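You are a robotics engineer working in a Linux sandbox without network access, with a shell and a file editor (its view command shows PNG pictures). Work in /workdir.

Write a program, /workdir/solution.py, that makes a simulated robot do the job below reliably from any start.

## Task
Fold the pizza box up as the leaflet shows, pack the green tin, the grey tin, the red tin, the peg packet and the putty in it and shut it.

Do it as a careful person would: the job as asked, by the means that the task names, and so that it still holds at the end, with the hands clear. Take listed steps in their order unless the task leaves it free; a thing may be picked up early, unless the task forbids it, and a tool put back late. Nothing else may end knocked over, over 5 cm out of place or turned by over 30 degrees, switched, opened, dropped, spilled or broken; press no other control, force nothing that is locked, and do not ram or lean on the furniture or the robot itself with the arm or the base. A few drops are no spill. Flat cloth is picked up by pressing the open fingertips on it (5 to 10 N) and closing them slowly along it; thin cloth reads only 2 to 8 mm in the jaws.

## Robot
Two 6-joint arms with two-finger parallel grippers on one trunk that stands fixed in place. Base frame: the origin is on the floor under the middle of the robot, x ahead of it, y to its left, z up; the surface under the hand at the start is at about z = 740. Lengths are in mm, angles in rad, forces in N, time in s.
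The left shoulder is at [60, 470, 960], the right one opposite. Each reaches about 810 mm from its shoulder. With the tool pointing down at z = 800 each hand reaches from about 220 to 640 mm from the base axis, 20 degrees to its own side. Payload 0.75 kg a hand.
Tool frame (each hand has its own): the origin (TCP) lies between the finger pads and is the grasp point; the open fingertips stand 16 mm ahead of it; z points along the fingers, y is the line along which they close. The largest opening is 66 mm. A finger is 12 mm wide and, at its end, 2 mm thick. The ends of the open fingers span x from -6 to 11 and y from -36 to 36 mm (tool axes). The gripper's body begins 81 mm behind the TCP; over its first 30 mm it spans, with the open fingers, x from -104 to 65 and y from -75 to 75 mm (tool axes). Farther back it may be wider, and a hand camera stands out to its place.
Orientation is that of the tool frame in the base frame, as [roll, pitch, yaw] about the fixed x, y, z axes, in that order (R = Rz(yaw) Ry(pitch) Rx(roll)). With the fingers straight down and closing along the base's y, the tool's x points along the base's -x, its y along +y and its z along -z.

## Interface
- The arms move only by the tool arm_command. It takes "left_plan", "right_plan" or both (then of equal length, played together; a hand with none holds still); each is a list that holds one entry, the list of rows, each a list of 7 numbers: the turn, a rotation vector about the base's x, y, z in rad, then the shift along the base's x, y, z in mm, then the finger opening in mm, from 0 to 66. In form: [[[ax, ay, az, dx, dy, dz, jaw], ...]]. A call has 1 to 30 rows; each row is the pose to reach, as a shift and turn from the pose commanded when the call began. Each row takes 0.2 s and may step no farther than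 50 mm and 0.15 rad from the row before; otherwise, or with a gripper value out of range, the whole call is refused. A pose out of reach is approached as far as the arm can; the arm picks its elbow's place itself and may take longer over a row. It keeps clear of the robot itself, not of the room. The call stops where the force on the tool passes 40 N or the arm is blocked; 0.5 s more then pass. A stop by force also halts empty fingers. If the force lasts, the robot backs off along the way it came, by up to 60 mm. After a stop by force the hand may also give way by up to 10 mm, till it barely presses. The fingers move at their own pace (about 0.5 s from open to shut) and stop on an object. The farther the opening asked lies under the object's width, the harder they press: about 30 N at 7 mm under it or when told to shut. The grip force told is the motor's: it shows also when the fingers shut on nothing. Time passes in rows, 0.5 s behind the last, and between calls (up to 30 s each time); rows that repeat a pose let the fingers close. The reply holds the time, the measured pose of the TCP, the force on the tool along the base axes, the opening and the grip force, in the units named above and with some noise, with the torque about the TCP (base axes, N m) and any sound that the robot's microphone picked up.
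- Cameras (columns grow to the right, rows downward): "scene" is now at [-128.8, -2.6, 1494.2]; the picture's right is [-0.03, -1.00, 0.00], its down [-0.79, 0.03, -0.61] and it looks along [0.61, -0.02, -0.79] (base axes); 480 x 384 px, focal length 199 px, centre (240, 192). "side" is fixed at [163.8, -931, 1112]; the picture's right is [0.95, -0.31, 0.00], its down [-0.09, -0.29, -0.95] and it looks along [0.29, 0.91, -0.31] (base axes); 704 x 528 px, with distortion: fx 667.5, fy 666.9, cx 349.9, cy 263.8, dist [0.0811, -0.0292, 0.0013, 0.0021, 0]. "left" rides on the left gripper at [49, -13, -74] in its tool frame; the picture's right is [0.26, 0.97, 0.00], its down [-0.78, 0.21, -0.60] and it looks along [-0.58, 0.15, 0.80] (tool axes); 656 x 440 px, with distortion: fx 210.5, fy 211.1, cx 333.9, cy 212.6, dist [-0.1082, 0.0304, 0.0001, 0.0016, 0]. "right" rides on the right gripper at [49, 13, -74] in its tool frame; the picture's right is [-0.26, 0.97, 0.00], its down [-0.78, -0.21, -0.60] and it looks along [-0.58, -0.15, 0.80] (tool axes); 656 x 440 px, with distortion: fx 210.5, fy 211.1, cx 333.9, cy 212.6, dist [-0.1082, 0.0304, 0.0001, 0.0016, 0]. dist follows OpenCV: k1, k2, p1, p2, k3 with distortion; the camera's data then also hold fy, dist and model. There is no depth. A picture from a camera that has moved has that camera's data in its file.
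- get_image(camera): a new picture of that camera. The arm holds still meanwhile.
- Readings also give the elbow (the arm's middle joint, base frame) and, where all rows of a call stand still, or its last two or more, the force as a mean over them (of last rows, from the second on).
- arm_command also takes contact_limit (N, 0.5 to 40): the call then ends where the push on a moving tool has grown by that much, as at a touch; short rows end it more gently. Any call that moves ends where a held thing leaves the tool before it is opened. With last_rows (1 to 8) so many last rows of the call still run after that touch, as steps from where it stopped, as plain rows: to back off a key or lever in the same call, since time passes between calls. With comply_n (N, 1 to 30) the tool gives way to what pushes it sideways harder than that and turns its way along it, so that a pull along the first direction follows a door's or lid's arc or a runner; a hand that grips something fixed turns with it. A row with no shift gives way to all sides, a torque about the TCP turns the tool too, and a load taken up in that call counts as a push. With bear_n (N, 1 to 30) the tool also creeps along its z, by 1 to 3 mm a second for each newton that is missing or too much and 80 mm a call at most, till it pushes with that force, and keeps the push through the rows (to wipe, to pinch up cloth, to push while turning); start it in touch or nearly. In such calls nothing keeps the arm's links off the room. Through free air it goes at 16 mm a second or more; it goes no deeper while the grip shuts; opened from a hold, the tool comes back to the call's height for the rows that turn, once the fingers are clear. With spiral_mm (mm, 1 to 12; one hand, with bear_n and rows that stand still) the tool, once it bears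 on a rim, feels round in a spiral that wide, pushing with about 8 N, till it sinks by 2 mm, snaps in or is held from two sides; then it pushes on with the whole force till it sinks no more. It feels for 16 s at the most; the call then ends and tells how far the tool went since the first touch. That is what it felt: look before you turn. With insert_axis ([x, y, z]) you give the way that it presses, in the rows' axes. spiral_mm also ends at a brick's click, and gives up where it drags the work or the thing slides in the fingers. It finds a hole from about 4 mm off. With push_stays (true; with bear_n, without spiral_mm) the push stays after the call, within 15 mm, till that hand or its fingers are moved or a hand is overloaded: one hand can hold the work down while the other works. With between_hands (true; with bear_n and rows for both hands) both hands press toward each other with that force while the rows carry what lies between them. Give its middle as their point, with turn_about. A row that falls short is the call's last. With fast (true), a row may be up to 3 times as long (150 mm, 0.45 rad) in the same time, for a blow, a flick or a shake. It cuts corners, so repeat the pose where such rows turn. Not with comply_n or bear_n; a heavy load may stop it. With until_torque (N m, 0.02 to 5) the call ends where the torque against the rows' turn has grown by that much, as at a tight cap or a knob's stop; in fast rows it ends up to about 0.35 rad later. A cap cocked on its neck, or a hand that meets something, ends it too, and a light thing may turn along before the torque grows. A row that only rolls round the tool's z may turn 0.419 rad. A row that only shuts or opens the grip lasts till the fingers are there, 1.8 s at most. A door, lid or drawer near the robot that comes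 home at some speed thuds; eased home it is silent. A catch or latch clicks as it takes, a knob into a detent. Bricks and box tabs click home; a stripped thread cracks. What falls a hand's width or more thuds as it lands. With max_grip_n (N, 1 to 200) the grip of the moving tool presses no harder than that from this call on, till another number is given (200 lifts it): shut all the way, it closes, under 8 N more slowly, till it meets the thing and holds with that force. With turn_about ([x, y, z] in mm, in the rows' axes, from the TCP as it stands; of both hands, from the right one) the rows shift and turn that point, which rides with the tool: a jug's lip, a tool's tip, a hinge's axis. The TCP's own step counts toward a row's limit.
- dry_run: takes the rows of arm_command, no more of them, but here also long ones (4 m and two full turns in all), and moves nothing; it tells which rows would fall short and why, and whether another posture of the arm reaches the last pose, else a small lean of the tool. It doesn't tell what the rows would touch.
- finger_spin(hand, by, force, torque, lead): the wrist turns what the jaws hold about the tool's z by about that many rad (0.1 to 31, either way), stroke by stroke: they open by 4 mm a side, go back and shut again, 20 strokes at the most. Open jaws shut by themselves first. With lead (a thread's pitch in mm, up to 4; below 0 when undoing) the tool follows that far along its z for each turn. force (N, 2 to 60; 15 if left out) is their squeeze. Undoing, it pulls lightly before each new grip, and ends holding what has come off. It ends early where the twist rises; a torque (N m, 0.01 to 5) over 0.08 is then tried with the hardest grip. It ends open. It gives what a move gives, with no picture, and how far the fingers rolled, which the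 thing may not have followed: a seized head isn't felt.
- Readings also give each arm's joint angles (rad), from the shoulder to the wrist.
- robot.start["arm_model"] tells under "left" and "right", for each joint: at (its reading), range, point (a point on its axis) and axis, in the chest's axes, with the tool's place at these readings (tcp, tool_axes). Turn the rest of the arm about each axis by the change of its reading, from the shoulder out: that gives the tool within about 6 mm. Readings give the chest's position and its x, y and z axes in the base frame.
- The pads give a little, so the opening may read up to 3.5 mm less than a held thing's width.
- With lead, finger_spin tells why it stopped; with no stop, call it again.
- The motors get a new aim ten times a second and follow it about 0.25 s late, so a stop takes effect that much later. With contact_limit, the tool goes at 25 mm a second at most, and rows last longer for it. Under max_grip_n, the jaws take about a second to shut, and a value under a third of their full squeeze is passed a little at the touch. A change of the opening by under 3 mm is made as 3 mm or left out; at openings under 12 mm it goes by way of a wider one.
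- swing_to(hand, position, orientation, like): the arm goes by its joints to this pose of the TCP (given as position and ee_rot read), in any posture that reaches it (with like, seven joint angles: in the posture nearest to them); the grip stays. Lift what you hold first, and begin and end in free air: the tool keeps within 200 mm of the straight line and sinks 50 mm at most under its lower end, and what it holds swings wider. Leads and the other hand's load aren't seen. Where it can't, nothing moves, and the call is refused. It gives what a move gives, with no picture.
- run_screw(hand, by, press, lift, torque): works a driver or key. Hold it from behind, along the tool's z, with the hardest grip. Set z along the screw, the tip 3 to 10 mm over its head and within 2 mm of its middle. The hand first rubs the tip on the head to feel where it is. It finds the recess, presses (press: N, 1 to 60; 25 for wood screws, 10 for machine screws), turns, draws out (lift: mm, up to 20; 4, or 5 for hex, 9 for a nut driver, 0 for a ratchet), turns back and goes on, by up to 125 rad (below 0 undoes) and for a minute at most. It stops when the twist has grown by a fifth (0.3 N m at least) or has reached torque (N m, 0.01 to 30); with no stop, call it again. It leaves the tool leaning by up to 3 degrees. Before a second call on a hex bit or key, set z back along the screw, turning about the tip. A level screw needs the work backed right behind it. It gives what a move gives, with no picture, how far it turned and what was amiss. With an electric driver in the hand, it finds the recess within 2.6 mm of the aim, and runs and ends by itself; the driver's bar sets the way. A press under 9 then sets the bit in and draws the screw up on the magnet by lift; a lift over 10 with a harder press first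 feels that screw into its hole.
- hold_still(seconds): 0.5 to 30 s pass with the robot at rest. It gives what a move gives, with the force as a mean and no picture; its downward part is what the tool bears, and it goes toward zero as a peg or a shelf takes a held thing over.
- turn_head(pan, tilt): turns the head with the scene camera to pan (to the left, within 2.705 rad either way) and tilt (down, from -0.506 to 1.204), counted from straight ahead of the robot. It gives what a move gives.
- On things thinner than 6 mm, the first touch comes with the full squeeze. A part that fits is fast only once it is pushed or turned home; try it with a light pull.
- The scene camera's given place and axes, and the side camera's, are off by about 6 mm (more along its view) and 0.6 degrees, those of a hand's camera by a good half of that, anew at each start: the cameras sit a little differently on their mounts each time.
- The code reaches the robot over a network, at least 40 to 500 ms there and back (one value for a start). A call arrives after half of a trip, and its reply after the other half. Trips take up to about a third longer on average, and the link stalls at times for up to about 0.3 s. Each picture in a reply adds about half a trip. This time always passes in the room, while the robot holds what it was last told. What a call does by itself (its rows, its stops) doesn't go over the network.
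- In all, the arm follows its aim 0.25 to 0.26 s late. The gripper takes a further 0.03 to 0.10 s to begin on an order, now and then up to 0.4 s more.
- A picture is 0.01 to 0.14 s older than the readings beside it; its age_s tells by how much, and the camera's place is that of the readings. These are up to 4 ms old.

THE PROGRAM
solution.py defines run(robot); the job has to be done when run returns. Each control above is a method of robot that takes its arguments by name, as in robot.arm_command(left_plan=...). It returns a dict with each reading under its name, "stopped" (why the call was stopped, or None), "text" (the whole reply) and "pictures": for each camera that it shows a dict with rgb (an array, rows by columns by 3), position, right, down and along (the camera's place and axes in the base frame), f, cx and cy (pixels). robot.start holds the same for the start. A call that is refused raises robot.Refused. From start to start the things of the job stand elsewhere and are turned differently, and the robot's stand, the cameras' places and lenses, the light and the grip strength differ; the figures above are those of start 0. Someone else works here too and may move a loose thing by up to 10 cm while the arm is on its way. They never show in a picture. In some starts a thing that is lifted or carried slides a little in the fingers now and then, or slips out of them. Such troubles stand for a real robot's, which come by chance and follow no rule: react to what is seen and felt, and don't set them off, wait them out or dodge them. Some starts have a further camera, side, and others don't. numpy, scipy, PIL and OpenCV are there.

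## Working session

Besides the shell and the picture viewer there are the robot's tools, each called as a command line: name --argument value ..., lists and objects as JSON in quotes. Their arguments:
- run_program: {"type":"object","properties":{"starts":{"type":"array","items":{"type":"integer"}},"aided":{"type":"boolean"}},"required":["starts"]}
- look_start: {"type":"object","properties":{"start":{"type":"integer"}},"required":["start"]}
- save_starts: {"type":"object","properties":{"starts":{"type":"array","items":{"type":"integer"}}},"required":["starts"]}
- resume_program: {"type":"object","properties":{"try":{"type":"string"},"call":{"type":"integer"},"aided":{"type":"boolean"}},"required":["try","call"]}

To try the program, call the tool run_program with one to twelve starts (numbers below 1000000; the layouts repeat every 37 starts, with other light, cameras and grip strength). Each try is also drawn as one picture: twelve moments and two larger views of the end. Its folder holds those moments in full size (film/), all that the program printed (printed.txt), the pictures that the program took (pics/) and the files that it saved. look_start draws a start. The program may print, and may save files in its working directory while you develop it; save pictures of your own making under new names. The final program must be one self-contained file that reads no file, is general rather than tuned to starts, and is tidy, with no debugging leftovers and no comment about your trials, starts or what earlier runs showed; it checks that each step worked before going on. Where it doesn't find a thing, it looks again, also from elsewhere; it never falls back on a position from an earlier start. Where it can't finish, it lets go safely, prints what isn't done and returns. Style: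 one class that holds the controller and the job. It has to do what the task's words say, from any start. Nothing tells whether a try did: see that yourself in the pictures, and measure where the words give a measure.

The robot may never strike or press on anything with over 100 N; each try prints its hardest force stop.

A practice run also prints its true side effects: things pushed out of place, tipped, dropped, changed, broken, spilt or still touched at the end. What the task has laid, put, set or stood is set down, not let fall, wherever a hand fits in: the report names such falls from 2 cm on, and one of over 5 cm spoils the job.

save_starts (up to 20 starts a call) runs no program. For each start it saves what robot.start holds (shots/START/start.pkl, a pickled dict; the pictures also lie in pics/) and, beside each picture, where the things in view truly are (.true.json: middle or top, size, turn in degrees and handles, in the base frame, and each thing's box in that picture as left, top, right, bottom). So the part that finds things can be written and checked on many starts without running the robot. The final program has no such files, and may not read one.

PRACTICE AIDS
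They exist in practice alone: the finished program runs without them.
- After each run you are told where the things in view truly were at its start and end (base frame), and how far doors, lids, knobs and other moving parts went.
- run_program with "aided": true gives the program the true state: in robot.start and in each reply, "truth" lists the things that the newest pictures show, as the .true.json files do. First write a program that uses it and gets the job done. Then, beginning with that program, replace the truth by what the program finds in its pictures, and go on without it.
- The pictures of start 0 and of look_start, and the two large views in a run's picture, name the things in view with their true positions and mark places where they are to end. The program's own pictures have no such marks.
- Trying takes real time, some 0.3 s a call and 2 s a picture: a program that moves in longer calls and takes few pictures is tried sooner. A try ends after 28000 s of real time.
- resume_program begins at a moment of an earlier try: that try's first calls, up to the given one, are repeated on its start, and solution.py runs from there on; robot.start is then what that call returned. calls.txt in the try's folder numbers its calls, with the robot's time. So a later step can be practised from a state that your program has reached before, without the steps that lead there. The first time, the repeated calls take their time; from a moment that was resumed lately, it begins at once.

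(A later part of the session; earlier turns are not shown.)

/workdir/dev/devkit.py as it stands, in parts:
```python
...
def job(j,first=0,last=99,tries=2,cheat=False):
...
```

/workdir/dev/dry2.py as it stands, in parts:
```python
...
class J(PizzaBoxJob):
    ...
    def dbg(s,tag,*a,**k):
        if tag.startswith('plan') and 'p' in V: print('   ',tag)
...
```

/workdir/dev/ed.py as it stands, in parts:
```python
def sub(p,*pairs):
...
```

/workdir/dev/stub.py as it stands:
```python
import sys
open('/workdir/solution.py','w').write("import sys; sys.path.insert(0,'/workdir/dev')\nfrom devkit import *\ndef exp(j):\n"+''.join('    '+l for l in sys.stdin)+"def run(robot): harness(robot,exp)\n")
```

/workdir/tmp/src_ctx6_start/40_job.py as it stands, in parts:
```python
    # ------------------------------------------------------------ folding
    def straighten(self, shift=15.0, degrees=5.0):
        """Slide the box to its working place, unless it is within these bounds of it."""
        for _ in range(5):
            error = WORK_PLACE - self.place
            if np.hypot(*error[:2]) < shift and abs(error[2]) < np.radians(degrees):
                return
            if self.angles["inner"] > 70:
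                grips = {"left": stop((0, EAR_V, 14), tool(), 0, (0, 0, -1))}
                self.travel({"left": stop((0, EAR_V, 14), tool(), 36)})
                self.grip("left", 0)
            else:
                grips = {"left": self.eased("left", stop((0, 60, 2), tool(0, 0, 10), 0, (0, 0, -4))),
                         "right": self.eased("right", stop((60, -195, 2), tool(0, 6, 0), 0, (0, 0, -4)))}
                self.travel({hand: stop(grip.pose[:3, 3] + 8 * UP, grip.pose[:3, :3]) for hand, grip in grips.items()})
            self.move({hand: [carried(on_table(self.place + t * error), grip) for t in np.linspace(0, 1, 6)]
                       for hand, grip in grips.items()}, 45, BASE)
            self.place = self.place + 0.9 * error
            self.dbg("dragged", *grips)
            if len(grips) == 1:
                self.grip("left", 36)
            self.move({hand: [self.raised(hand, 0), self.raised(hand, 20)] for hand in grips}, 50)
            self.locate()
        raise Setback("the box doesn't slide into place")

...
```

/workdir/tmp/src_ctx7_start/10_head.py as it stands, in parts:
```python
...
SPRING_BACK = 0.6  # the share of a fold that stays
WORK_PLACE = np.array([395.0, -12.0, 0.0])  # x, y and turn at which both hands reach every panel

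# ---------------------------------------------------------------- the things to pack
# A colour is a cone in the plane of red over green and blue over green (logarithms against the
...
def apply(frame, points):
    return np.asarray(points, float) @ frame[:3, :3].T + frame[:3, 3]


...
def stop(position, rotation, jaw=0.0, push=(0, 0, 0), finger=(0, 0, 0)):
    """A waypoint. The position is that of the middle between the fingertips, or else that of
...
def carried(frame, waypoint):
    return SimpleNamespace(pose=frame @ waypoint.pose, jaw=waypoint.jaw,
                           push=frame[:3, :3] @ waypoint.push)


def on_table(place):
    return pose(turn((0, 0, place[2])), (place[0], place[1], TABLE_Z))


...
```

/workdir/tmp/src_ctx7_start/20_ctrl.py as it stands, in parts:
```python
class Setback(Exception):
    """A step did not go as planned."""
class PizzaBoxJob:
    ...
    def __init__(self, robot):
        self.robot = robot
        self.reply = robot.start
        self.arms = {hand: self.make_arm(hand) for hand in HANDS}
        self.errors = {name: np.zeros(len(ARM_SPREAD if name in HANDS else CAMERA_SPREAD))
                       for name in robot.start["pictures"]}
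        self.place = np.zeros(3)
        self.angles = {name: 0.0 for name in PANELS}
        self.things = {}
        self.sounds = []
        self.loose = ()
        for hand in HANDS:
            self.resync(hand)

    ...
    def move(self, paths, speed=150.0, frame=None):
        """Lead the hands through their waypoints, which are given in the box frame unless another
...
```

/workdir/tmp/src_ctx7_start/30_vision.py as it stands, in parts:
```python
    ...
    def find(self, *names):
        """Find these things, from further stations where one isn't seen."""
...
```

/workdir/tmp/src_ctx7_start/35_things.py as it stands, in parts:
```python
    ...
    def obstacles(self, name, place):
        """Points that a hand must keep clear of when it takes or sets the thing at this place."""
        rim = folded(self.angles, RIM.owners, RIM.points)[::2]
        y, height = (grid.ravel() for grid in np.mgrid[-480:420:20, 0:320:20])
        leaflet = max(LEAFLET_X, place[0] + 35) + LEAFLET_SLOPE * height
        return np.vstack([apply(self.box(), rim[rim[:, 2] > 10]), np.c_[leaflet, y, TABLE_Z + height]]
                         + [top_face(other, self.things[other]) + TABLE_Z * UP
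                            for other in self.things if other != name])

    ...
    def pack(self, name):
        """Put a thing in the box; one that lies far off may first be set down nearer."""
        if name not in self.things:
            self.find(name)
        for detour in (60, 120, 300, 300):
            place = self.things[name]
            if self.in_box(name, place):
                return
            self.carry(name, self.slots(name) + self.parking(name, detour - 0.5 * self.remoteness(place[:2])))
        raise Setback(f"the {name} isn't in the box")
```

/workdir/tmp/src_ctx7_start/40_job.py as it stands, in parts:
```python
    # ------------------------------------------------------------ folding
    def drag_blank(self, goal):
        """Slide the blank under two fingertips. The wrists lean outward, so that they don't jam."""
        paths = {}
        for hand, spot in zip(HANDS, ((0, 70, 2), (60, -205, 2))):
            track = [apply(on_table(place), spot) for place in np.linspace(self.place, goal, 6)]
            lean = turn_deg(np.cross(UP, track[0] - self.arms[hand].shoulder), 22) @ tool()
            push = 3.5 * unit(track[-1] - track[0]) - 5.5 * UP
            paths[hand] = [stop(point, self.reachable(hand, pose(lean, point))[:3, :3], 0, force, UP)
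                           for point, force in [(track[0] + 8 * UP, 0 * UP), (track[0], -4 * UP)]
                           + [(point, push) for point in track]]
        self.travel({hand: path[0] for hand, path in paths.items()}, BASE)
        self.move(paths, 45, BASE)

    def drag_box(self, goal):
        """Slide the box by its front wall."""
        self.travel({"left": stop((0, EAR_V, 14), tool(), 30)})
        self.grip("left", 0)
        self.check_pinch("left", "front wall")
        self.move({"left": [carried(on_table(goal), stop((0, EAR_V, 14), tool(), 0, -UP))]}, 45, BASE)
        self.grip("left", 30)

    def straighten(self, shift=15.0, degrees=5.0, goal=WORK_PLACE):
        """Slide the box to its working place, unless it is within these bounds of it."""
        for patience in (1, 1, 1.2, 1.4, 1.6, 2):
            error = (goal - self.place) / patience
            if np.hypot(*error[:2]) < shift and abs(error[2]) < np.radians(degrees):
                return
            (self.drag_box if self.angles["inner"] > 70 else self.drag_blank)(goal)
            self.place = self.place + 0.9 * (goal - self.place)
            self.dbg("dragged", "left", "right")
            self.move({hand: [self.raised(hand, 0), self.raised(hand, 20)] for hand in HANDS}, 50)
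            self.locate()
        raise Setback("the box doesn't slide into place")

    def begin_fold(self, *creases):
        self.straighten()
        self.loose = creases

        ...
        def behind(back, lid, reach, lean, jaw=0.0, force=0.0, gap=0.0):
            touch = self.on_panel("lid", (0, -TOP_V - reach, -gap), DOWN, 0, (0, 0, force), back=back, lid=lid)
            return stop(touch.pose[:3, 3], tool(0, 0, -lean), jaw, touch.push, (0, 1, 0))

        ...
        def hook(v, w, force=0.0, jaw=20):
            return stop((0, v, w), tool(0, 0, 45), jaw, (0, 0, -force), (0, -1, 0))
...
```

```bash
cd /workdir; cat dev/devkit.py; ls dev; cat dev/vis.py; cat dev/ed.py; cat py
```

```text
"""dev harness: builds the program from src/, adds logging + checkpoints."""
import glob, pickle, os, time, json, sys, traceback
SRC=''.join(open(f).read() for f in sorted(glob.glob('/workdir/src/*.py')))
_p=f'/tmp/built_{os.getpid()}.py'; open(_p,'w').write(SRC)
exec(compile(SRC,_p,'exec'))
np.set_printoptions(suppress=True,linewidth=200,precision=1)
TN={'front wall':'front','wall top':'top','inner wall':'inner','back wall':'back','lid':'lid','lid flap':'flap'}
for a,b in(('left','far'),('right','near')):
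    TN.update({a+' side':b+' side',a+' front ear':b+' front ear',a+' back ear':b+' back ear',a+' lid wing':b+' wing'})
SH={n:''.join(w[0] for w in n.split()).upper() if ' ' in n else n for n in PANELS}
def tangles(truth): return {TN[t['name'][10:]]:t['now'] for t in truth or [] if t['name'][10:] in TN and 'now' in t}
def tstr(truth):
    b=[t for t in truth or [] if t['name']=='pizza box']
    s='box %.0f %.0f %.0f y%.0f t%s '%(*b[0]['centre'],(b[0]['yaw'])%360-180,b[0]['tilt']) if b else ''
    return s+' '.join('%s=%.*f'%(SH[n],abs(a)<10,a) for n,a in sorted(tangles(truth).items()) if abs(a)>=.3)
class Spy:
    def __init__(s,robot,n=0): s._r=robot; s.Refused=robot.Refused; s.start=robot.start; s.n=n; s.log=[]; s.truth=robot.start.get('truth'); s.job=None; s.fits=[]; s.known={t['name']:dict(t,n=n) for t in s.truth or []}
    def __getattr__(s,name):
        def f(**kw):
            s.n+=1; r=getattr(s._r,name)(**kw); s.truth=r.get('truth'); s.known.update({t['name']:dict(t,n=s.n) for t in s.truth or []})
            s.log.append((s.n,name,kw,{k:v for k,v in r.items() if k!='pictures'},s.job.state() if s.job else None))
            if r.get('stopped'): print('  !! call',s.n,'stopped:',r['stopped'])
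            for k in r:
                if not k.startswith(('left','right','chest','head','stop')) and k not in('stopped','text','time','truth','pictures','taken'): print('  ** call',s.n,k,r[k])
            return r
        return f
class Dev(PizzaBoxJob):
    def __init__(s,robot):
        s.t0=time.time()
        if robot.start['time']>0.01:
            path=open('/workdir/dev/resume.txt').read().strip(); d=pickle.load(open(path,'rb'))
            s.robot=Spy(robot,d.pop('_n')); s.__dict__.update(d); s.reply=robot.start if 'left_position' in robot.start else d['reply']; s.resumed=True
        else: super().__init__(Spy(robot)); s.resumed=False
        s.robot.job=s
        for a in s.arms.values(): a.__dict__.setdefault('most_push',30)
    def state(s): return pickle.dumps(dict({k:v for k,v in s.__dict__.items() if k not in('robot','t0','reply')},_n=s.robot.n,reply={k:v for k,v in s.reply.items() if k!='pictures'}))
    def check(s,name):
        s.reply=s.robot.hold_still(seconds=.5); open(f'ck_{name}.pkl','wb').write(s.state()); print('CHECKPOINT',name,'call',s.robot.n,'t',s.reply['time'],'real',round(time.time()-s.t0))
    def err(s,h): return s.box()[:3,:3].T@(s.tip(h)[:3,3]-s.aim(h)[:3,3])
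    def say(s,tag,*hands,pics=()):
        for c in pics: s.look(c)
        print(f'[{s.robot.n}] {tag}',*[f"{h[0].upper()} {apply(inverse(s.box()),s.tip(h)[:3,3])} e{s.err(h)} g{s.reply[h+'_finger_gap']:.0f} f{np.round(s.reply[h+'_wrist_force']).astype(int)}" for h in hands],'|',*s.changed())
    dbg=say
    def changed(s):
        old=s.__dict__.setdefault('_old',{}); T=s.robot.truth; new={SH[n]:'%.*f'%(int(.5<abs(a)<5),a+.001) for n,a in tangles(T).items()}; new.update(box=tstr([t for t in T or [] if t['name']=='pizza box'])[4:-1])
        out=[f'{k}={v}' for k,v in sorted(new.items()) if v and old.get(k,'0').lstrip('-')!=v.lstrip('-')]; old.update(new); return out
    def true_place(s):
        b=[t for t in s.robot.truth or [] if t['name']=='pizza box']
        return np.array([b[0]['centre'][0]+5,b[0]['centre'][1]-.7,s.true_yaw(b[0])]) if b else s.place
    def true_yaw(s,b):
        P={t['name'][10:]:np.array(t['pivot'][:2]) for t in s.robot.truth if 'pivot' in t}
        if 'front wall' in P and 'back wall' in P: d=P['front wall']-P['back wall']; return (np.arctan2(-d[0],d[1])+np.radians(b['yaw']%360-180))/2
        return np.radians(b['yaw']%360-180)
    def locate(s):
        if hasattr(s,'dry'): return
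        s.place=s.true_place(); s.angles.update(tangles(s.robot.truth))
    def bm(s,speed=150,**paths): return s.move({h:p if isinstance(p,list) else [p] for h,p in paths.items()},speed)
def harness(robot,fn):
    j=Dev(robot); so=sys.stdout; sys.stdout=open('out.txt','w',buffering=1)
    open('built.py','w').write(SRC)
    try: fn(j)
    except Exception: traceback.print_exc(file=sys.stdout)
    finally: pickle.dump(j.robot.log,open('log.pkl','wb')); pickle.dump(j.robot.fits,open('fits.pkl','wb')); print('real',round(time.time()-j.t0)); sys.stdout=so
def loadpic(path):
    p=json.load(open(path[:-4]+'.json')); p['rgb']=cv2.imread(path)[:,:,::-1].copy(); return p


# ---- v2 harness: whole job with truth comparison
def _true_place(s):
    T=s.robot.known; b=T['pizza box']; yaw=np.radians(b['yaw']%360-180)
    return np.array([*b['centre'][:2],yaw])
def _tomine(s,p):
    F=s.__dict__.get('_fix',np.eye(4))@on_table(p); return np.array([F[0,3],F[1,3],np.arctan2(F[1,0],F[0,0])])
def _calibrate(s,views):
    r=PizzaBoxJob.calibrate(s,views)
    if s.robot.known: s._fix=s.box()@inverse(on_table(_true_place(s))); print('frame offset',(s.place-_true_place(s))*(1,1,57.3))
    return r
def _fit_box(s,views,moved):
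    if not s.robot.known: 
        q=PizzaBoxJob.fit_box(s,views,moved); print(f'[{s.robot.n}] fit {q:.2f}',s.place*(1,1,57.3),' '.join('%s=%.0f'%(SH[n],a) for n,a in s.angles.items() if a)); return q
    before=(s.place.copy(),dict(s.angles)); q=PizzaBoxJob.fit_box(s,views,moved)
    tp=_tomine(s,_true_place(s)); ta=tangles(list(s.robot.known.values())); fresh=tangles([t for t in s.robot.known.values() if t['n']>=s.robot.n-2])
    s.robot.fits.append(dict(n=s.robot.n,before=before,moved=moved,place=tp,angles=ta,fresh=fresh,errors=pickle.loads(pickle.dumps(s.errors))))
    e=(s.place-tp)*(1,1,57.3); bad={n:a for n,a in fresh.items() if abs(a-s.angles[n])>2.5}
    print(f'[{s.robot.n}] fit {q:.2f}',s.place*(1,1,57.3),'err',e,' '.join('%s=%.0f(%.0f)'%(SH[n],s.angles[n],a) for n,a in fresh.items() if n in bad or n in moved))
    if CHEAT:
        if np.abs(e).max()>3: s.place=tp; print('  CHEAT place')
        s.angles.update({n:a for n,a in bad.items() if abs(a-s.angles[n])>4}); q=1
    return q
CHEAT=False
Dev.calibrate=_calibrate; Dev.fit_box=_fit_box; del Dev.locate
def _dbg(s,tag,*hands,pics=(),thing=None):
    if thing in s.robot.known:
        t=s.robot.known[thing]; p=_tomine(s,[*t['centre'][:2],np.radians(t['yaw'])]); e=(s.things[thing]-p)*(1,1,57.3); e[2]=0 if THINGS[thing].round else (e[2]+90)%180-90
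        tag+=f" err {e} z {t['centre'][2]:.0f} tilt {t['tilt']}"
    s.say(tag,*hands,pics=pics)
Dev.dbg=_dbg
def job(j,first=0,last=99,tries=2,cheat=False):
    global CHEAT; CHEAT=cheat
    for k,(title,step) in enumerate(j.steps()):
        if first<=k<=last:
            print('== STEP',k,title)
            if not j.attempt(title,step,tries):
                print('FAILED',k,title); j.say('end',pics=['scene']); return
            j.check(str(k))
    print('FINISHED')
__pycache__
at.py
devkit.py
dry.py
dry2.py
ed.py
flat.py
lib0.py
resume.txt
sheet.py
stub.py
vis.py
"""helpers to reload views + job state from a run"""
import sys; sys.path.insert(0,'/workdir/dev')
from devkit import *
import devkit
class Run:
    def __init__(s,pat):
        s.d=sorted(glob.glob(f'/workdir/runs/{pat}'))[0]; s.L=pickle.load(open(s.d+'/log.pkl','rb')); s.name=s.d.split('/')[-1]
        P=[e for e in s.L if e[1]=='get_image']; fs=sorted(glob.glob(s.d+'/pics/*.png'),key=lambda f:int(os.path.basename(f).split('_')[0]))[-len(P):]
        s.P={e[0]:(e,f) for e,f in zip(P,fs)}; s.E={e[0]:e for e in s.L}
    def job(s,n):
        j=PizzaBoxJob.__new__(PizzaBoxJob); j.__dict__.update(pickle.loads(s.E[n][4])); j.dbg=lambda *a,**k:None; return j
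    def view(s,n): e,f=s.P[n]; return s.job(n).make_view(e[2]['camera'],loadpic(f))
    def truth(s,n):
        K={}
        for e in s.L:
            if e[0]<=n: K.update({t['name']:t for t in e[3].get('truth') or []})
        return K
    def thing(s,n,name,j=None):
        t=s.truth(n)[name]; return devkit._tomine(j or s.job(n),[*t['centre'][:2],np.radians(t['yaw'])])
def sheet(ims,cols,W=1500):
    w=W//cols; ims=[cv2.resize(np.uint8(np.clip(i,0,255)),(w,w*ims[0].shape[0]//ims[0].shape[1]),interpolation=cv2.INTER_AREA) for i in ims]
    while len(ims)%cols: ims.append(ims[0]*0)
    cv2.imwrite('/workdir/tmp/a.png',np.vstack([np.hstack(ims[i:i+cols]) for i in range(0,len(ims),cols)])[:,:,::-1])
def sub(p,*pairs):
    import glob; p=glob.glob('/workdir/src/'+p+'*')[0] if '/' not in p else p
    s=open(p).read()
    for a,b in pairs:
        if isinstance(a,tuple): i=s.index(a[0]); k=s.index(a[1],i) if a[1] else len(s); s=s[:i]+b+s[k:]; continue
        assert a in s,a
        s=s.replace(a,b)
    open(p,'w').write(s)
#!/bin/bash
cd /workdir; rm -f tmp/a.png; PYTHONPATH=$PYTHONPATH:/workdir/dev exec python3 "$@"
```

```bash
cd /workdir; ./s 056; cat solution.py; cat dev/resume.txt; cat dev/dry2.py
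```

```text
== /workdir/runs/056_start0
FINISHED
real 1320
== /workdir/runs/056_start1
Trouble with the front wall: the inner wall isn't between the fingers
  !! call 359 stopped: stopped in row 8 (left hand): the held thing left the tool; the commanded pose is now the measured one
FINISHED
real 1299
== /workdir/runs/056_start2
Trouble with packing the green tin: no hand gets at the green tin
Trouble with packing the green tin: no hand gets at the green tin
FAILED 14 packing the green tin
real 917
== /workdir/runs/056_start3
FINISHED
real 1229
== /workdir/runs/056_start4
  !! call 64 stopped: stopped in row 14 (left hand): the force on the tool passed its limit at 40 N (the readings are from after the stop); the comman
Trouble with laying the blank out: stopped in row 14 (left hand): the force on the tool passed its limit at 40 N (the readings are from after the stop
  !! call 351 stopped: stopped in row 8 (left hand): the held thing left the tool; the commanded pose is now the measured one
FINISHED
real 1315
== /workdir/runs/056_start5
  !! call 71 stopped: stopped in row 7 (right hand): the force on the tool passed its limit at 40 N (the readings are from after the stop); the comman
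Trouble with laying the blank out: stopped in row 7 (right hand): the force on the tool passed its limit at 40 N (the readings are from after the stop
  !! call 87 stopped: stopped in row 7 (right hand): the force on the tool passed its limit at 40 N (the readings are from after the stop); the comman
Trouble with laying the blank out: stopped in row 7 (right hand): the force on the tool passed its limit at 40 N (the readings are from after the stop
FAILED 1 laying the blank out
real 211
== /workdir/runs/056_start6
  !! call 122 stopped: stopped in row 7 (left hand): the force on the tool passed its limit at 40 N (the readings are from after the stop); the comman
Trouble with the near side: stopped in row 7 (left hand): the force on the tool passed its limit at 40 N (the readings are from after the stop); the c
  !! call 133 stopped: stopped in row 8 (left hand): the force on the tool passed its limit at 40 N (the readings are from after the stop); the comman
Trouble with the near side: stopped in row 8 (left hand): the force on the tool passed its limit at 40 N (the readings are from after the stop); the c
FAILED 3 the near side
real 389
== /workdir/runs/056_start7
Trouble with laying the blank out: the box doesn't slide into place
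  !! call 366 stopped: stopped in row 8 (left hand): the held thing left the tool; the commanded pose is now the measured one
Trouble with shutting the lid: the box doesn't look as it should
Trouble with shutting the lid: the box doesn't slide into place
FAILED 19 shutting the lid
real 1420
import sys; sys.path.insert(0,'/workdir/dev')
from devkit import *
def exp(j):
    job(j,11,13,1)
    job(j,19,19,1)
def run(robot): harness(robot,exp)
/workdir/runs/056_start7/ck_10.pkl
"""dry2.py layouts [first last] [dx,dy,ddeg]: whole job on a fake robot; reach and clearance warnings"""
import sys; sys.path.insert(0,'/workdir/dev')
from devkit import *
import devkit,io,contextlib
from scipy.spatial import cKDTree
src=open('/workdir/dev/dry.py').read(); exec(src[src.index('def cloud'):src.index('def note')])
first,last=(int(sys.argv[2]),int(sys.argv[3])) if len(sys.argv)>3 else (0,99)
if len(sys.argv)>4: WORK_PLACE+=np.array(eval(sys.argv[4]))*(1,1,np.pi/180)
V=os.environ.get('V','')
class Fake:
    class Refused(Exception): pass
    def __init__(s,k): s.start=pickle.load(open(f'/workdir/shots/{k}/start.pkl','rb')); s.t=0; s.n=0
    def rep(s):
        r=dict(s.start); s.n+=1; r['heard']='click click'; r['stopped']=None
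        for h in HANDS:
            T=j.chain(h,j.arms[h].joints)[0]@pose(None,-TIP); r[h+'_position']=T[:3,3]; r[h+'_ee_rot']=Rotation.from_matrix(T[:3,:3]).as_euler('xyz'); r[h+'_finger_gap']=max(j.arms[h].jaw,j.width)
        return r
    def arm_command(s,**k):
        s.t+=.5+.2*max(len(v[0]) for n,v in k.items() if n.endswith('plan'))
        for n,v in k.items():
            if n.endswith('plan'):
                p=np.vstack([np.zeros(7),v[0]]); R=Rotation.from_rotvec(p[:,:3]); a=(R[1:]*R[:-1].inv()).magnitude().max(); d=np.linalg.norm(np.diff(p[:,3:6],axis=0),axis=1).max()
                if a>.15 or d>50: print('ROW TOO LONG',j.title,n,a,d)
        return s.rep()
    def hold_still(s,seconds): s.t+=seconds; return s.rep()
    def swing_to(s,**k): return s.rep()
class J(PizzaBoxJob):
    width=2; pics=0
    def dbg(s,tag,*a,**k):
        if tag.startswith('plan') and 'p' in V: print('   ',tag)
    def make_view(s,*a): pass
    def look(s,n): s.pics+=1
    def find_blank(s,v): s.place=s.true.copy(); return 1
    def calibrate(s,v): return [1]
    def fit_box(s,v,m):
        if np.hypot(*(s.place-WORK_PLACE)[:2])<20: s.place=WORK_PLACE.copy()
        return 1
    def spot(s,n,*a): return s.world[n],1
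    def glance(s,h,n,p): s.things[n]=s.world[n]=p; return True
    def plan_carry(s,n,t): p=super().plan_carry(n,t); s.width=p.width-1; return p
    def carry(s,*a): super().carry(*a); s.width=2
    def note(s,k,v,lim,txt):
        k=(s.title,)+k
        if v<lim and v<s.worst.get(k,(1e9,))[0]: s.worst[k]=(v,txt)
    def play(s,rows,**o):
        n=max(map(len,rows.values()))
        for i in sorted({*range(0,n,2),n-1}) if n and first<=s.k else ():
            B={h:body(h,rows[h][i].pose,rows[h][i].jaw) if h in rows else body(h) for h in HANDS}
            for h in rows:
                T=rows[h][i].pose; P,t=B[h]; at=apply(inverse(s.box()),T[:3,3]).round()
                s.note((h,'slack'),s.slack(h,T),-.03,f'{s.joints_for(h,T).round(2)} {at}')
                z=np.where(t>0,P[:,2]-740,99); s.note((h,'table'),z.min(),10,f'{NM[t[z.argmin()]]} {at}')
                d=np.hypot(np.maximum(P[:,0]-STAND_X,0),np.maximum(np.abs(P[:,2]-STAND_Z+8)-8,0)); s.note((h,'stand'),d.min(),8,f'{NM[t[d.argmin()]]} {at}')
                d=np.where(P[:,2]<1050,max(615,T[0,3]+25)+.45*(P[:,2]-740)-P[:,0],99); s.note((h,'leaflet'),d.min(),5,f'{NM[t[d.argmin()]]} {at}')
                Q=apply(inverse(s.box()),P[t>0])
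                for name,F in panel_frames(s.angles).items() if 'b' in V else ():
                    L=apply(inverse(F),Q); d=np.where(within(PANELS[name].outline,L),np.abs(L[:,2]-1.4),99); s.note((h,name),d.min(),4,f'{NM[t[t>0][d.argmin()]]} {at}')
            d,k=cKDTree(B['left'][0]).query(B['right'][0],distance_upper_bound=12); m=d.argmin()
            if d[m]<12: s.note(('both','hands'),d[m],10,f"L {NM[B['left'][1][k[m]]]} R {NM[B['right'][1][m]]} {[apply(inverse(s.box()),rows[h][i].pose[:3,3]).round().tolist() for h in rows]}")
        return super().play(rows,**o)
for L in eval(sys.argv[1]):
    t0=time.time(); f=Fake(L); j=J(f); T={t['name']:t for g in glob.glob(f'/workdir/shots/{L}/pics/*.true.json') for t in json.load(open(g))['things']}
    b=T['pizza box']; j.true=np.array([*b['centre'][:2],np.radians(b['yaw']%360-180)]); j.worst={}
    j.world={n:np.array([*T[n]['centre'][:2],np.radians(T[n]['yaw'])*(not THINGS[n].round)]) for n in THINGS}
    for j.k,(j.title,step) in enumerate(j.steps()[:last+1]):
        try: step()
        except Setback as e: print('SETBACK',L,j.title,e)
    print('layout',L,'calls',f.n,'time',round(f.t),'pics',j.pics,'cpu',round(time.time()-t0))
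    for k,v in j.worst.items(): print('  ',*k,'%.2f'%v[0],v[1])
```

View /workdir/start0/pics/000_side.png

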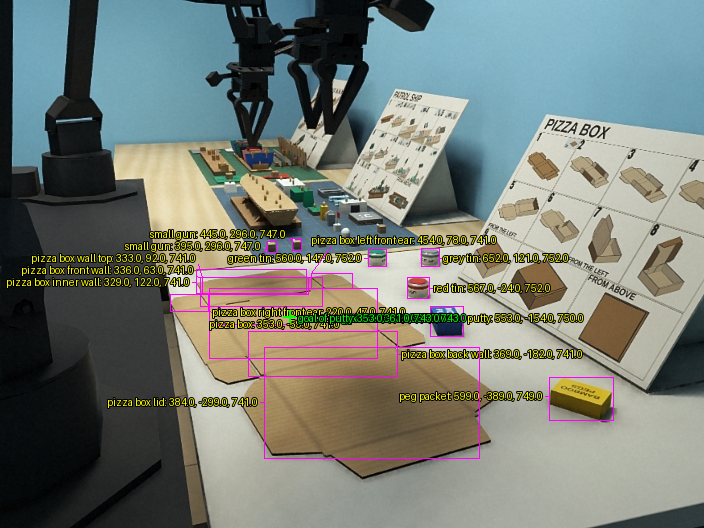

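```bash
cd /workdir; ./py - <<'E'
from ed import sub
sub('10',('''both hands reach every panel
''','''both hands reach every panel
PACK_PLACE = np.array([345.0, -12.0, 0.0])  # leaves room for a hand behind the far side
'''))
sub('20',('''        self.place = np.zeros(3)
''','''        self.place, self.goal = np.zeros(3), WORK_PLACE
'''))
sub('40',('def straighten(self, shift=15.0, degrees=5.0, goal=WORK_PLACE):','def straighten(self, shift=15.0, degrees=5.0):'),
('error = (goal - self.place) / patience','error = (self.goal - self.place) / patience'),
('else self.drag_blank)(goal)','else self.drag_blank)()'),
('0.9 * (goal - self.place)','0.9 * (self.goal - self.place)'),
('def drag_blank(self, goal):','def drag_blank(self):'),('np.linspace(self.place, goal, 6)','np.linspace(self.place, self.goal, 6)'),
('def drag_box(self, goal):','def drag_box(self):'),('carried(on_table(goal), stop((0, EAR_V, 14)','carried(on_table(self.goal), stop((0, EAR_V, 14)'))
sub('35',('''        if name not in self.things:
            self.find(name)
        for detour''','''        self.goal = PACK_PLACE
        self.straighten(25, 8)
        if name not in self.things:
            self.find(name)
        for detour'''),
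('''        return np.vstack([apply(self.box(), rim[rim[:, 2] > 10]), np.c_[leaflet, y, TABLE_Z + height]]
''','''        stand = np.linspace((STAND_X, -300, STAND_Z), (STAND_X, 300, STAND_Z), 31)
        return np.vstack([apply(self.box(), rim[rim[:, 2] > 10]), np.c_[leaflet, y, TABLE_Z + height], stand]
'''))
sub('/workdir/dev/dry2.py',("if np.hypot(*(s.place-WORK_PLACE)[:2])<20: s.place=WORK_PLACE.copy()","if np.hypot(*(s.place-s.goal)[:2])<20: s.place=s.goal.copy()"),
("V=os.environ.get('V','')","V=os.environ.get('V',''); PACK_PLACE[:2]=eval(os.environ.get('PP','PACK_PLACE[:2]'))"))
sub('/workdir/dev/devkit.py',("        for a in s.arms.values(): a.__dict__.setdefault('most_push',30)\n","        for a in s.arms.values(): a.__dict__.setdefault('most_push',30)\n        s.__dict__.setdefault('goal',WORK_PLACE)\n"))
E
(for pp in "(395,-12)" "(345,-12)"; do PP=$pp V=p python3 dev/dry2.py "range(0,10)" 14 19 > "tmp/dry_$pp.txt" & done; wait)
(for pp in "(325,-12)" "(335,15)"; do PP=$pp V=p python3 dev/dry2.py "range(0,10)" 14 19 > "tmp/dry_$pp.txt" & done; wait)
for f in tmp/dry_\(*; do echo "$f"; grep -c "plan" "$f"; grep plan "$f" | awk '{s+=$NF; if($NF>m)m=$NF} END {print s/NR, m}'; grep -v -E "plan|^layout" "$f" | cut -c1-140| sort | uniq -c | sort -rn | head -8; done
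```

```text
tmp/dry_(325,-12).txt
82
44.2927 150
      1    packing the red tin left stand 3.91 mount [-52.  32.   7.]
      1    packing the putty right leaflet -0.05 finger [ 268. -169.    6.]
      1    packing the peg packet right leaflet 3.70 finger [ 274. -377.    8.]
tmp/dry_(335,15).txt
82
44.1585 150
      1    packing the red tin left stand 3.91 mount [-52.  32.   7.]
      1    packing the putty right leaflet -0.05 finger [ 258. -196.    6.]
      1    packing the peg packet right leaflet 3.70 finger [ 264. -404.    8.]
tmp/dry_(345,-12).txt
82
44.3293 150
      1    packing the red tin right stand 3.91 mount [-52.  32.   7.]
      1    packing the putty right leaflet -0.05 finger [ 248. -169.    6.]
      1    packing the peg packet right leaflet 3.70 finger [ 254. -377.    8.]
tmp/dry_(395,-12).txt
83
48.6386 150
      1    packing the putty right leaflet 3.14 finger [ 197. -170.    8.]
      1    packing the peg packet right leaflet 3.77 rail [ 179. -268.    4.]
      1    packing the peg packet right leaflet 3.70 finger [ 204. -377.    8.]
```

```bash
cd /workdir; cut -c1-120 "tmp/dry_(345,-12).txt" | head -60
```

```text
    plan putty [ 553.  -154.    -1.8] right lean (0, 10) w 34.0 to [ 574.  -190.     4.7] cost 37
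    plan red tin [567. -24.  -0.] right lean (30, 0) w 33.0 to [ 574.  -280.     5.8] cost 77
    plan green tin [560. 147.   0.] left lean (-10, 0) w 33.0 to [345.   32.    2.1] cost 29
    plan grey tin [652. 121.  -0.] left lean (35, 0) w 33.0 to [574.  185.    0.5] cost 83
    plan grey tin [574.  185.    0.5] left lean (5, 0) w 33.0 to [399.   20.    0.5] cost 39
    plan red tin [ 574.  -280.     5.8] right lean (0, 0) w 33.0 to [291.   20.    5.8] cost 33
    plan peg packet [ 599.  -389.     2.2] right lean (0, -10) w 36.0 to [381.  -52.    1.6] cost 43
    plan putty [ 574.  -190.     4.7] right lean (0, -10) w 34.0 to [309.  -52.    2.6] cost 43
layout 0 calls 258 time 750 pics 54 cpu 6
   packing the peg packet right leaflet 3.70 finger [ 254. -377.    8.]
    plan putty [ 532.  -234.    -0.2] right lean (0, 0) w 34.0 to [ 530.  -372.     2.1] cost 32
    plan peg packet [ 550.  -162.     0.1] right lean (0, -10) w 36.0 to [ 574.  -190.     4.7] cost 39
    plan red tin [562. -20.  -0.] right lean (30, 0) w 33.0 to [ 574.  -280.     5.2] cost 75
    plan green tin [674. 145.  -0.] left lean (-40, 0) w 33.0 to [399.  20.   1.] cost 82
    plan grey tin [573.  90.   0.] left lean (-25, 0) w 33.0 to [291.   20.    3.7] cost 63
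    plan red tin [ 574.  -280.     5.2] right lean (0, 0) w 33.0 to [345.   20.    5.2] cost 52
    plan peg packet [ 574.  -190.     4.7] right lean (0, 10) w 36.0 to [381.  -52.    4.7] cost 38
    plan putty [ 530.  -372.     2.1] right lean (0, 0) w 34.0 to [309.  -52.    1.6] cost 24
layout 1 calls 260 time 761 pics 54 cpu 6
    plan green tin [562.  15.   0.] left lean (30, 0) w 33.0 to [525.  190.    0.5] cost 66
    plan green tin [525.  190.    0.5] left lean (-5, 0) w 33.0 to [345.   32.    1.6] cost 19
    plan grey tin [579.  99.   0.] left lean (25, 0) w 33.0 to [399.   20.    0.5] cost 58
    plan red tin [635.  72.   0.] left lean (40, 0) w 33.0 to [574.  200.    0.5] cost 83
    plan red tin [574.  200.    0.5] left lean (5, 0) w 33.0 to [291.   20.    0.5] cost 36
    plan peg packet [601.  -87.    2.9] right lean (-25, 10) w 36.0 to [381.  -52.    2.1] cost 75
    plan putty [ 592.  -183.     1.1] right lean (15, 0) w 34.0 to [309.  -52.    3.7] cost 53
layout 2 calls 251 time 726 pics 54 cpu 6
   packing the putty right leaflet -0.05 finger [ 248. -169.    6.]
    plan putty [ 527.  -203.     2.2] right lean (0, 0) w 34.0 to [ 530. -372.    1.] cost 19
    plan green tin [546.  63.   0.] left lean (20, 0) w 33.0 to [525. 190.   0.] cost 43
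    plan peg packet [526.   -8.   -2.5] right lean (-30, 0) w 36.0 to [ 574.  -190.     4.2] cost 68
    plan green tin [525. 190.   0.] left lean (-5, 0) w 33.0 to [345.   32.    1.6] cost 20
    plan grey tin [630. 233.  -0.] left lean (15, 0) w 33.0 to [399.  20.   0.] cost 49
    plan red tin [460. 296.   0.] left lean (0, 0) w 33.0 to [291.  20.   0.] cost 29
    plan peg packet [ 574.  -190.     4.2] right lean (0, 10) w 36.0 to [381.  -52.    4.7] cost 40
    plan putty [ 530. -372.    1.] right lean (0, 0) w 34.0 to [309.  -52.    1.6] cost 22
layout 3 calls 257 time 746 pics 54 cpu 6
    plan putty [ 513.  -231.    -1.8] right lean (0, 0) w 34.0 to [ 530. -372.    1.] cost 22
    plan green tin [514.  68.   0.] left lean (-15, 0) w 33.0 to [574.  125.    0.5] cost 61
    plan green tin [574.  125.    0.5] left lean (-15, 0) w 33.0 to [345.   32.    2.6] cost 47
    plan grey tin [646. 242.   0.] left lean (20, 0) w 33.0 to [399.  20.   0.] cost 53
    plan red tin [486. 257.  -0.] left lean (0, 0) w 33.0 to [291.   20.    4.7] cost 30
    plan peg packet [548.  182.   -2.6] left lean (0, 10) w 36.0 to [309.  -52.    2.6] cost 31
    plan putty [ 530. -372.    1.] right lean (5, 0) w 34.0 to [381.  -52.    2.6] cost 34
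layout 4 calls 252 time 741 pics 54 cpu 6
    plan putty [ 506.  -205.     1.2] right lean (0, 0) w 34.0 to [ 530. -372.    1.] cost 17
    plan green tin [491.  86.   0.] left lean (5, 0) w 33.0 to [525. 190.   0.] cost 19
    plan peg packet [510.    6.   -0.2] left lean (-30, 0) w 36.0 to [574.  140.    5.2] cost 84
    plan green tin [525. 190.   0.] left lean (5, 0) w 33.0 to [345.   32.    5.8] cost 20
    plan grey tin [627. 190.  -0.] left lean (15, 0) w 33.0 to [399.  20.   0.] cost 63
    plan red tin [ 566. -123.    0.] right lean (10, 0) w 33.0 to [291.  20.   0.] cost 50
    plan peg packet [574.  140.    5.2] left lean (10, -10) w 36.0 to [381.  -52.    4.7] cost 45
    plan putty [ 530. -372.    1.] right lean (0, 0) w 34.0 to [309.  -52.    1.6] cost 22
layout 5 calls 258 time 745 pics 54 cpu 6
   packing the red tin right stand 3.91 mount [-52.  32.   7.]
    plan peg packet [ 482.  -193.     1.7] right lean (0, 0) w 36.0 to [ 530. -372.    1.] cost 18
    plan red tin [474. 190.   0.] left lean (0, 0) w 33.0 to [525. 190.   0.] cost 13
    plan putty [564.  -38.    1.7] right lean (30, 10) w 34.0 to [ 574.  -190.     1.3] cost 91
    plan grey tin [556.  36.  -0.] left lean (25, 0) w 33.0 to [574.  185.    0.5] cost 65
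    plan green tin [472. -10.  -0.] right lean (15, 0) w 33.0 to [ 574.  -280.     5.8] cost 46
```

```bash
cd /workdir; for k in 0 3 7; do echo == $k; sed -n '/STEP 19/,$p' runs/056_start$k/out.txt | cut -c1-230 | head -24; done
```

```text
== 0
== STEP 19 shutting the lid
[350] fit 0.94 [400.1 -18.2   1.1] err [ 1.  -0.8  0.7] top=90(87) front=93(90) FFE=98(90) NFE=97(90) FW=93(89) flap=85(70)
[355] up L [ 0.3 93.4 39.7] e[ 0.3  1.8 -2.2] g22 f[ 1 -1  7] R [ -1.7 -74.8  69.2] e[-1.7  2.1 -0.9] g66 f[-4 -4  4] | FBE=90 NBE=90 back=91 box=399 -21 741 y1 t0 lid=56
[356] left away R [ -1.6 -74.5  68.7] e[-1.6  2.4 -1.4] g66 f[-2 -4  4] |
[357] down R [ -1.6 -69.8  60.2] e[-1.6  1.6 -0.2] g66 f[-4 -4  4] | lid=66
[358] tuck L [  0.2  93.9 111.6] e[0.2 0.5 0.2] g0 f[-5  4  2] R [ -1.6 -69.5  59.8] e[-1.6  2.  -0.6] g66 f[-5 -4  3] |
[359] tuck L [  0.9  89.7 105.9] e[ 0.9  0.7 -0.3] g0 f[-5  5  3] R [ -1.6 -69.7  59.5] e[-1.6  1.7 -0.9] g66 f[-3 -3  3] | back=90 flap=80 lid=67
[360] tuck L [  1.1  82.6 101.2] e[ 1.1  1.4 -0.4] g0 f[-6  6  2] R [ -1.4 -69.6  59.4] e[-1.4  1.8 -1. ] g66 f[-4 -4  3] | flap=98 lid=68
[361] tuck L [ 1.7 73.  99.5] e[ 1.7  2.  -0.3] g0 f[-5  9  2] R [ -1.3 -69.6  59.4] e[-1.3  1.8 -1. ] g66 f[-4 -5  5] | back=89 flap=120 lid=69
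[362] in L [ 0.1 75.3 80.8] e[ 0.1 -1.8  1.9] g0 f[1 1 0] R [ -0.9 -70.6  54. ] e[-0.9 -1.1 -0.7] g66 f[-3 -6  8] | FBE=89 NBE=89 back=86 box=400 -21 741 y1 t0 flap=119 lid=78
[363] in L [-0.4 78.8 57.8] e[-0.4 -2.6  0.6] g0 f[1 3 1] R [ -0.8 -69.5  46.3] e[-0.8 -1.7 -1.6] g66 f[-3 -4  9] | back=87 flap=117 lid=85
[364] left away R [ -1.  -69.7  43.4] e[-1.  -1.8 -4.4] g66 f[-2 -3  5] | flap=91 lid=87
[365] home R [ -2.4 -68.7  35.8] e[-2.4 -1.5 -2.5] g66 f[-4 -5 12] | FBE=90 NBE=90 back=89 flap=87 lid=93
[366] home R [ -2.4 -68.7  35.8] e[-2.4 -1.5 -2.5] g66 f[-4 -5 12] | back=90 flap=89 lid=92
[368] free R [ -3.4 -65.5 129.7] e[-3.4  1.7 -0.3] g66 f[ 0 -1 -4] | back=88 box=400 -20 741 y2 t0 flap=87 lid=93
[371] fit 0.97 [399.8 -15.7   1.6] err [ 0.7 -0.3  0.2] top=90(87) front=92(90) FFE=98(90) NFE=97(90) lid=90(93) FW=93(89)
CHECKPOINT 19 call 372 t 953.0 real 1320
FINISHED
real 1320
== 3
== STEP 19 shutting the lid
[341] fit 0.89 [407.5  -7.   -1.6] err [-0.2 -1.6  0.2] NW=93(90) top=90(88) front=95(90) NFE=95(90) FW=92(89) FFE=98(90) flap=85(70)
[346] up L [-0.  91.7 39.3] e[-0.   0.1 -2.6] g22 f[1 0 8] R [  0.6 -77.1  69.2] e[ 0.6 -0.1 -0.9] g66 f[-4 -5  4] | FBE=90 NBE=90 back=91 box=403 -9 741 y-2 t0 lid=56
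[347] left away R [  0.5 -76.   69. ] e[ 0.5  1.  -1.1] g66 f[-3 -5  3] | box=403 -8 741 y-2 t0 flap=69
[348] down R [  0.4 -71.   60.6] e[0.4 0.4 0.2] g66 f[-4 -4  4] | lid=66
[349] tuck L [  0.4  93.5 110.7] e[ 0.4  0.  -0.7] g0 f[-5  4  2] R [  0.4 -70.7  60.2] e[ 0.4  0.7 -0.2] g66 f[-4 -4  3] |
[350] tuck L [  0.6  89.  106. ] e[ 0.6  0.1 -0.3] g0 f[-6  6  1] R [  0.3 -70.7  60.1] e[ 0.3  0.7 -0.3] g66 f[-4 -4  3] | back=90 flap=81 lid=67
[351] tuck L [  0.7  82.3 100.4] e[ 0.7  1.1 -1.2] g0 f[-4  6  2] R [  0.4 -70.7  59.8] e[ 0.4  0.7 -0.5] g65 f[-3 -3  3] | back=89 flap=97 lid=69
[352] tuck L [ 0.9 71.4 99.6] e[ 0.9  0.4 -0.3] g0 f[-4  7  3] R [  0.5 -70.6  59.9] e[ 0.5  0.8 -0.4] g65 f[-3 -6  5] | flap=123
[353] in L [-0.7 76.  78.3] e[-0.7 -1.  -0.6] g0 f[0 2 1] R [  0.4 -70.9  53.1] e[ 0.4 -1.4 -1.7] g66 f[-4 -6  8] | FBE=89 NBE=89 back=86 flap=120 lid=79
[354] in L [-0.8 79.9 56.7] e[-0.8 -1.6 -0.5] g0 f[1 1 1] R [  0.4 -69.3  46.2] e[ 0.4 -1.5 -1.7] g66 f[-4 -4  9] | back=87 box=403 -9 741 y-2 t0 flap=114 lid=86
[355] left away R [ -0.3 -69.7  42.4] e[-0.3 -1.8 -5.5] g66 f[-2 -2  5] | NBE=90 flap=90 lid=90
[356] home R [ -0.4 -67.9  37.1] e[-0.4 -0.7 -1.2] g66 f[-5 -6 14] | FBE=90 back=91 flap=89 lid=92
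[357] home R [ -0.4 -67.9  37.1] e[-0.4 -0.7 -1.2] g66 f[-5 -6 14] | box=403 -8 741 y-1 t0
[359] free R [ -0.1 -67.3 130.4] e[-0.1 -0.2  0.4] g66 f[ 0 -1 -4] | back=88 box=404 -6 741 y-1 t0 flap=87 lid=93
[362] fit 0.97 [408.1  -2.5  -1.2] err [-0.6 -1.1 -0.4] lid=95(92) NW=93(89) top=90(88) front=92(90) NFE=95(90) FFE=98(90)
CHECKPOINT 19 call 363 t 911.1 real 1229
FINISHED
real 1229
== 7
== STEP 19 shutting the lid
[364] fit 0.94 [395.6 -16.5   1.3] err [ 0.  -1.9  0.5] FFE=95(90) top=90(88) front=94(90) NFE=97(90) flap=83(69)
  !! call 366 stopped: stopped in row 8 (left hand): the held thing left the tool; the commanded pose is now the measured one
[372] up L [ 1.  98.3 34. ] e[ 1.   6.7 -7.9] g23 f[ 0  4 10] R [  8.6 -89.1  69.8] e[  8.6 -12.2  -0.2] g65 f[ -7 -16  10] | FBE=96 NBE=95 back=91 box=397 -9 743 y4 t1 inner=87 lid=40 top=92
[373] left away R [ -0.  -76.6  67.9] e[-0.   0.4 -2.1] g66 f[-4 -5  3] | FBE=92 FW=82 NBE=92 box=392 8 741 y1 t0 inner=89 lid=37 top=91
[374] down R [  2.  -70.6  65. ] e[2.  0.8 4.6] g66 f[-5 -7  9] | box=393 13 741 y2 t0 lid=40
[375] tuck L [  1.3  93.1 112. ] e[ 1.3 -0.3  0.6] g0 f[-3  2  2] R [  2.2 -70.3  65. ] e[2.2 1.1 4.6] g66 f[-4 -6  9] | box=393 14 741 y2 t0
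[376] tuck L [ -1.6  88.8 106.2] e[-1.6 -0.2 -0.1] g0 f[-3  4  1] R [  2.3 -70.2  65. ] e[2.3 1.2 4.6] g66 f[-4 -5  8] |
[377] tuck L [ -2.2  80.1 101. ] e[-2.2 -1.1 -0.7] g0 f[-4  4  3] R [  2.3 -70.1  65. ] e[2.3 1.3 4.6] g66 f[-4 -6  8] |
[378] tuck L [ -3.7  64.7 102.6] e[-3.7 -6.3  2.8] g0 f[-4  4  2] R [  2.1 -69.8  64.6] e[2.1 1.6 4.2] g66 f[-4 -5  7] | NW=91
[379] in L [-4.9 70.4 82.3] e[-4.9 -6.7  3.4] g0 f[ 1 -1  2] R [  4.6 -67.1  64.5] e[4.6 2.4 9.7] g66 f[-6 -9 17] | box=395 18 741 y2 t0
[380] in L [-3.3 74.9 61.9] e[-3.3 -6.6  4.8] g0 f[1 0 3] R [  6.2 -64.8  64.1] e[ 6.2  3.1 16.2] g66 f[ -8 -11  24] | FBE=93 box=396 20 741 y2 t0
[381] left away R [  6.6 -64.2  64. ] e[ 6.6  3.6 16.2] g66 f[ -7 -10  22] | NBE=93 box=396 21 741 y2 t0
[382] home R [  8.3 -62.8  61.9] e[ 8.3  4.4 23.6] g66 f[-11 -15  33] | FBE=92 NBE=92 box=399 24 741 y1 t0
[383] home R [  8.3 -62.8  61.9] e[ 8.3  4.4 23.6] g66 f[-11 -15  33] | FBE=95 NBE=94 box=400 27 741 y2 t0
[385] free R [  1.  -68.3 129.4] e[ 1.  -1.2 -0.6] g66 f[ 0  0 -3] | FW=79 box=398 40 741 y1 t0 flap=70 lid=24
[388] fit 0.22 [404.3 -40.    1.2] err [  2.5 -81.3   1.5] FFE=95(90) front=94(90) lid=15(19) NFE=97(90) flap=88(69)
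Trouble with shutting the lid: the box doesn't look as it should
[394] fit 0.60 [402.9   2.2   0.8] err [  1.1 -39.1   1. ] FFE=95(90) front=93(90) lid=-23(19) NFE=97(90) FW=83(79) flap=95(69)
[397] fit 0.61 [402.3   3.2   0.7] err [  0.5 -38.1   1. ] FFE=95(90) lid=-22(19) NFE=97(90) flap=96(69)
[400] dragging L [10.7 95.6 27. ] e[10.7  2.4 13. ] g0 f[-6 10 16] | FBE=89 FS=89 box=398 40 741 y0 t0 flap=69
[401] dragged L [ 2.5 91.2 27.1] e[11.1 -0.1 13.1] g0 f[ 6 -4  5] | NBE=87
[406] fit 0.60 [402.3   3.5   0.7] err [ -0.5 -37.8   0.9] FFE=95(90) lid=-22(19) NFE=97(90) flap=97(69)
[409] dragging L [-0.8 94.3 12. ] e[-0.8  1.1 -2. ] g0 f[-5  8  2] | box=398 41 741 y1 t0
```

```bash
cd /workdir; ./py - <<'E'
from ed import sub
sub('40',(('''        self.move({"right": [behind(*args) for args in (''','''        self.move({"left": [hook(84.5, 50, 0, 24)'''),
'''        rise = [(40, 0, 165, 62), (55, 0, 160, 62), (70, 0, 130, 58), (86, 0, 58, 50, OPEN, 1), (90, 15, 58, 45, OPEN, 5),
                (90, 30, 58, 38, OPEN, 5), (90, 45, 58, 34, OPEN, 5), (90, 56, 58, 33, OPEN, 4)]
        rise = [behind(max(a, back), max(b, lid), *rest) for a, b, *rest in rise]
        self.move({"right": rise}, 50)
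        self.dbg("up", "left", "right")
        if self.lag("right")[1] < -7:
            self.move({"right": rise[::-1]}, 50)
            self.angles.update(back=50, lid=20)
            raise Setback("a wing catches on the side")
'''),('''self.begin_fold("lid")''','''self.begin_fold("lid", "back")'''))
E
python3 dev/stub.py <<'E'
job(j,0,99,2)
E
python3 dev/dry2.py "[2]" 19 19
```

```text
layout 2 calls 251 time 726 pics 54 cpu 5
```

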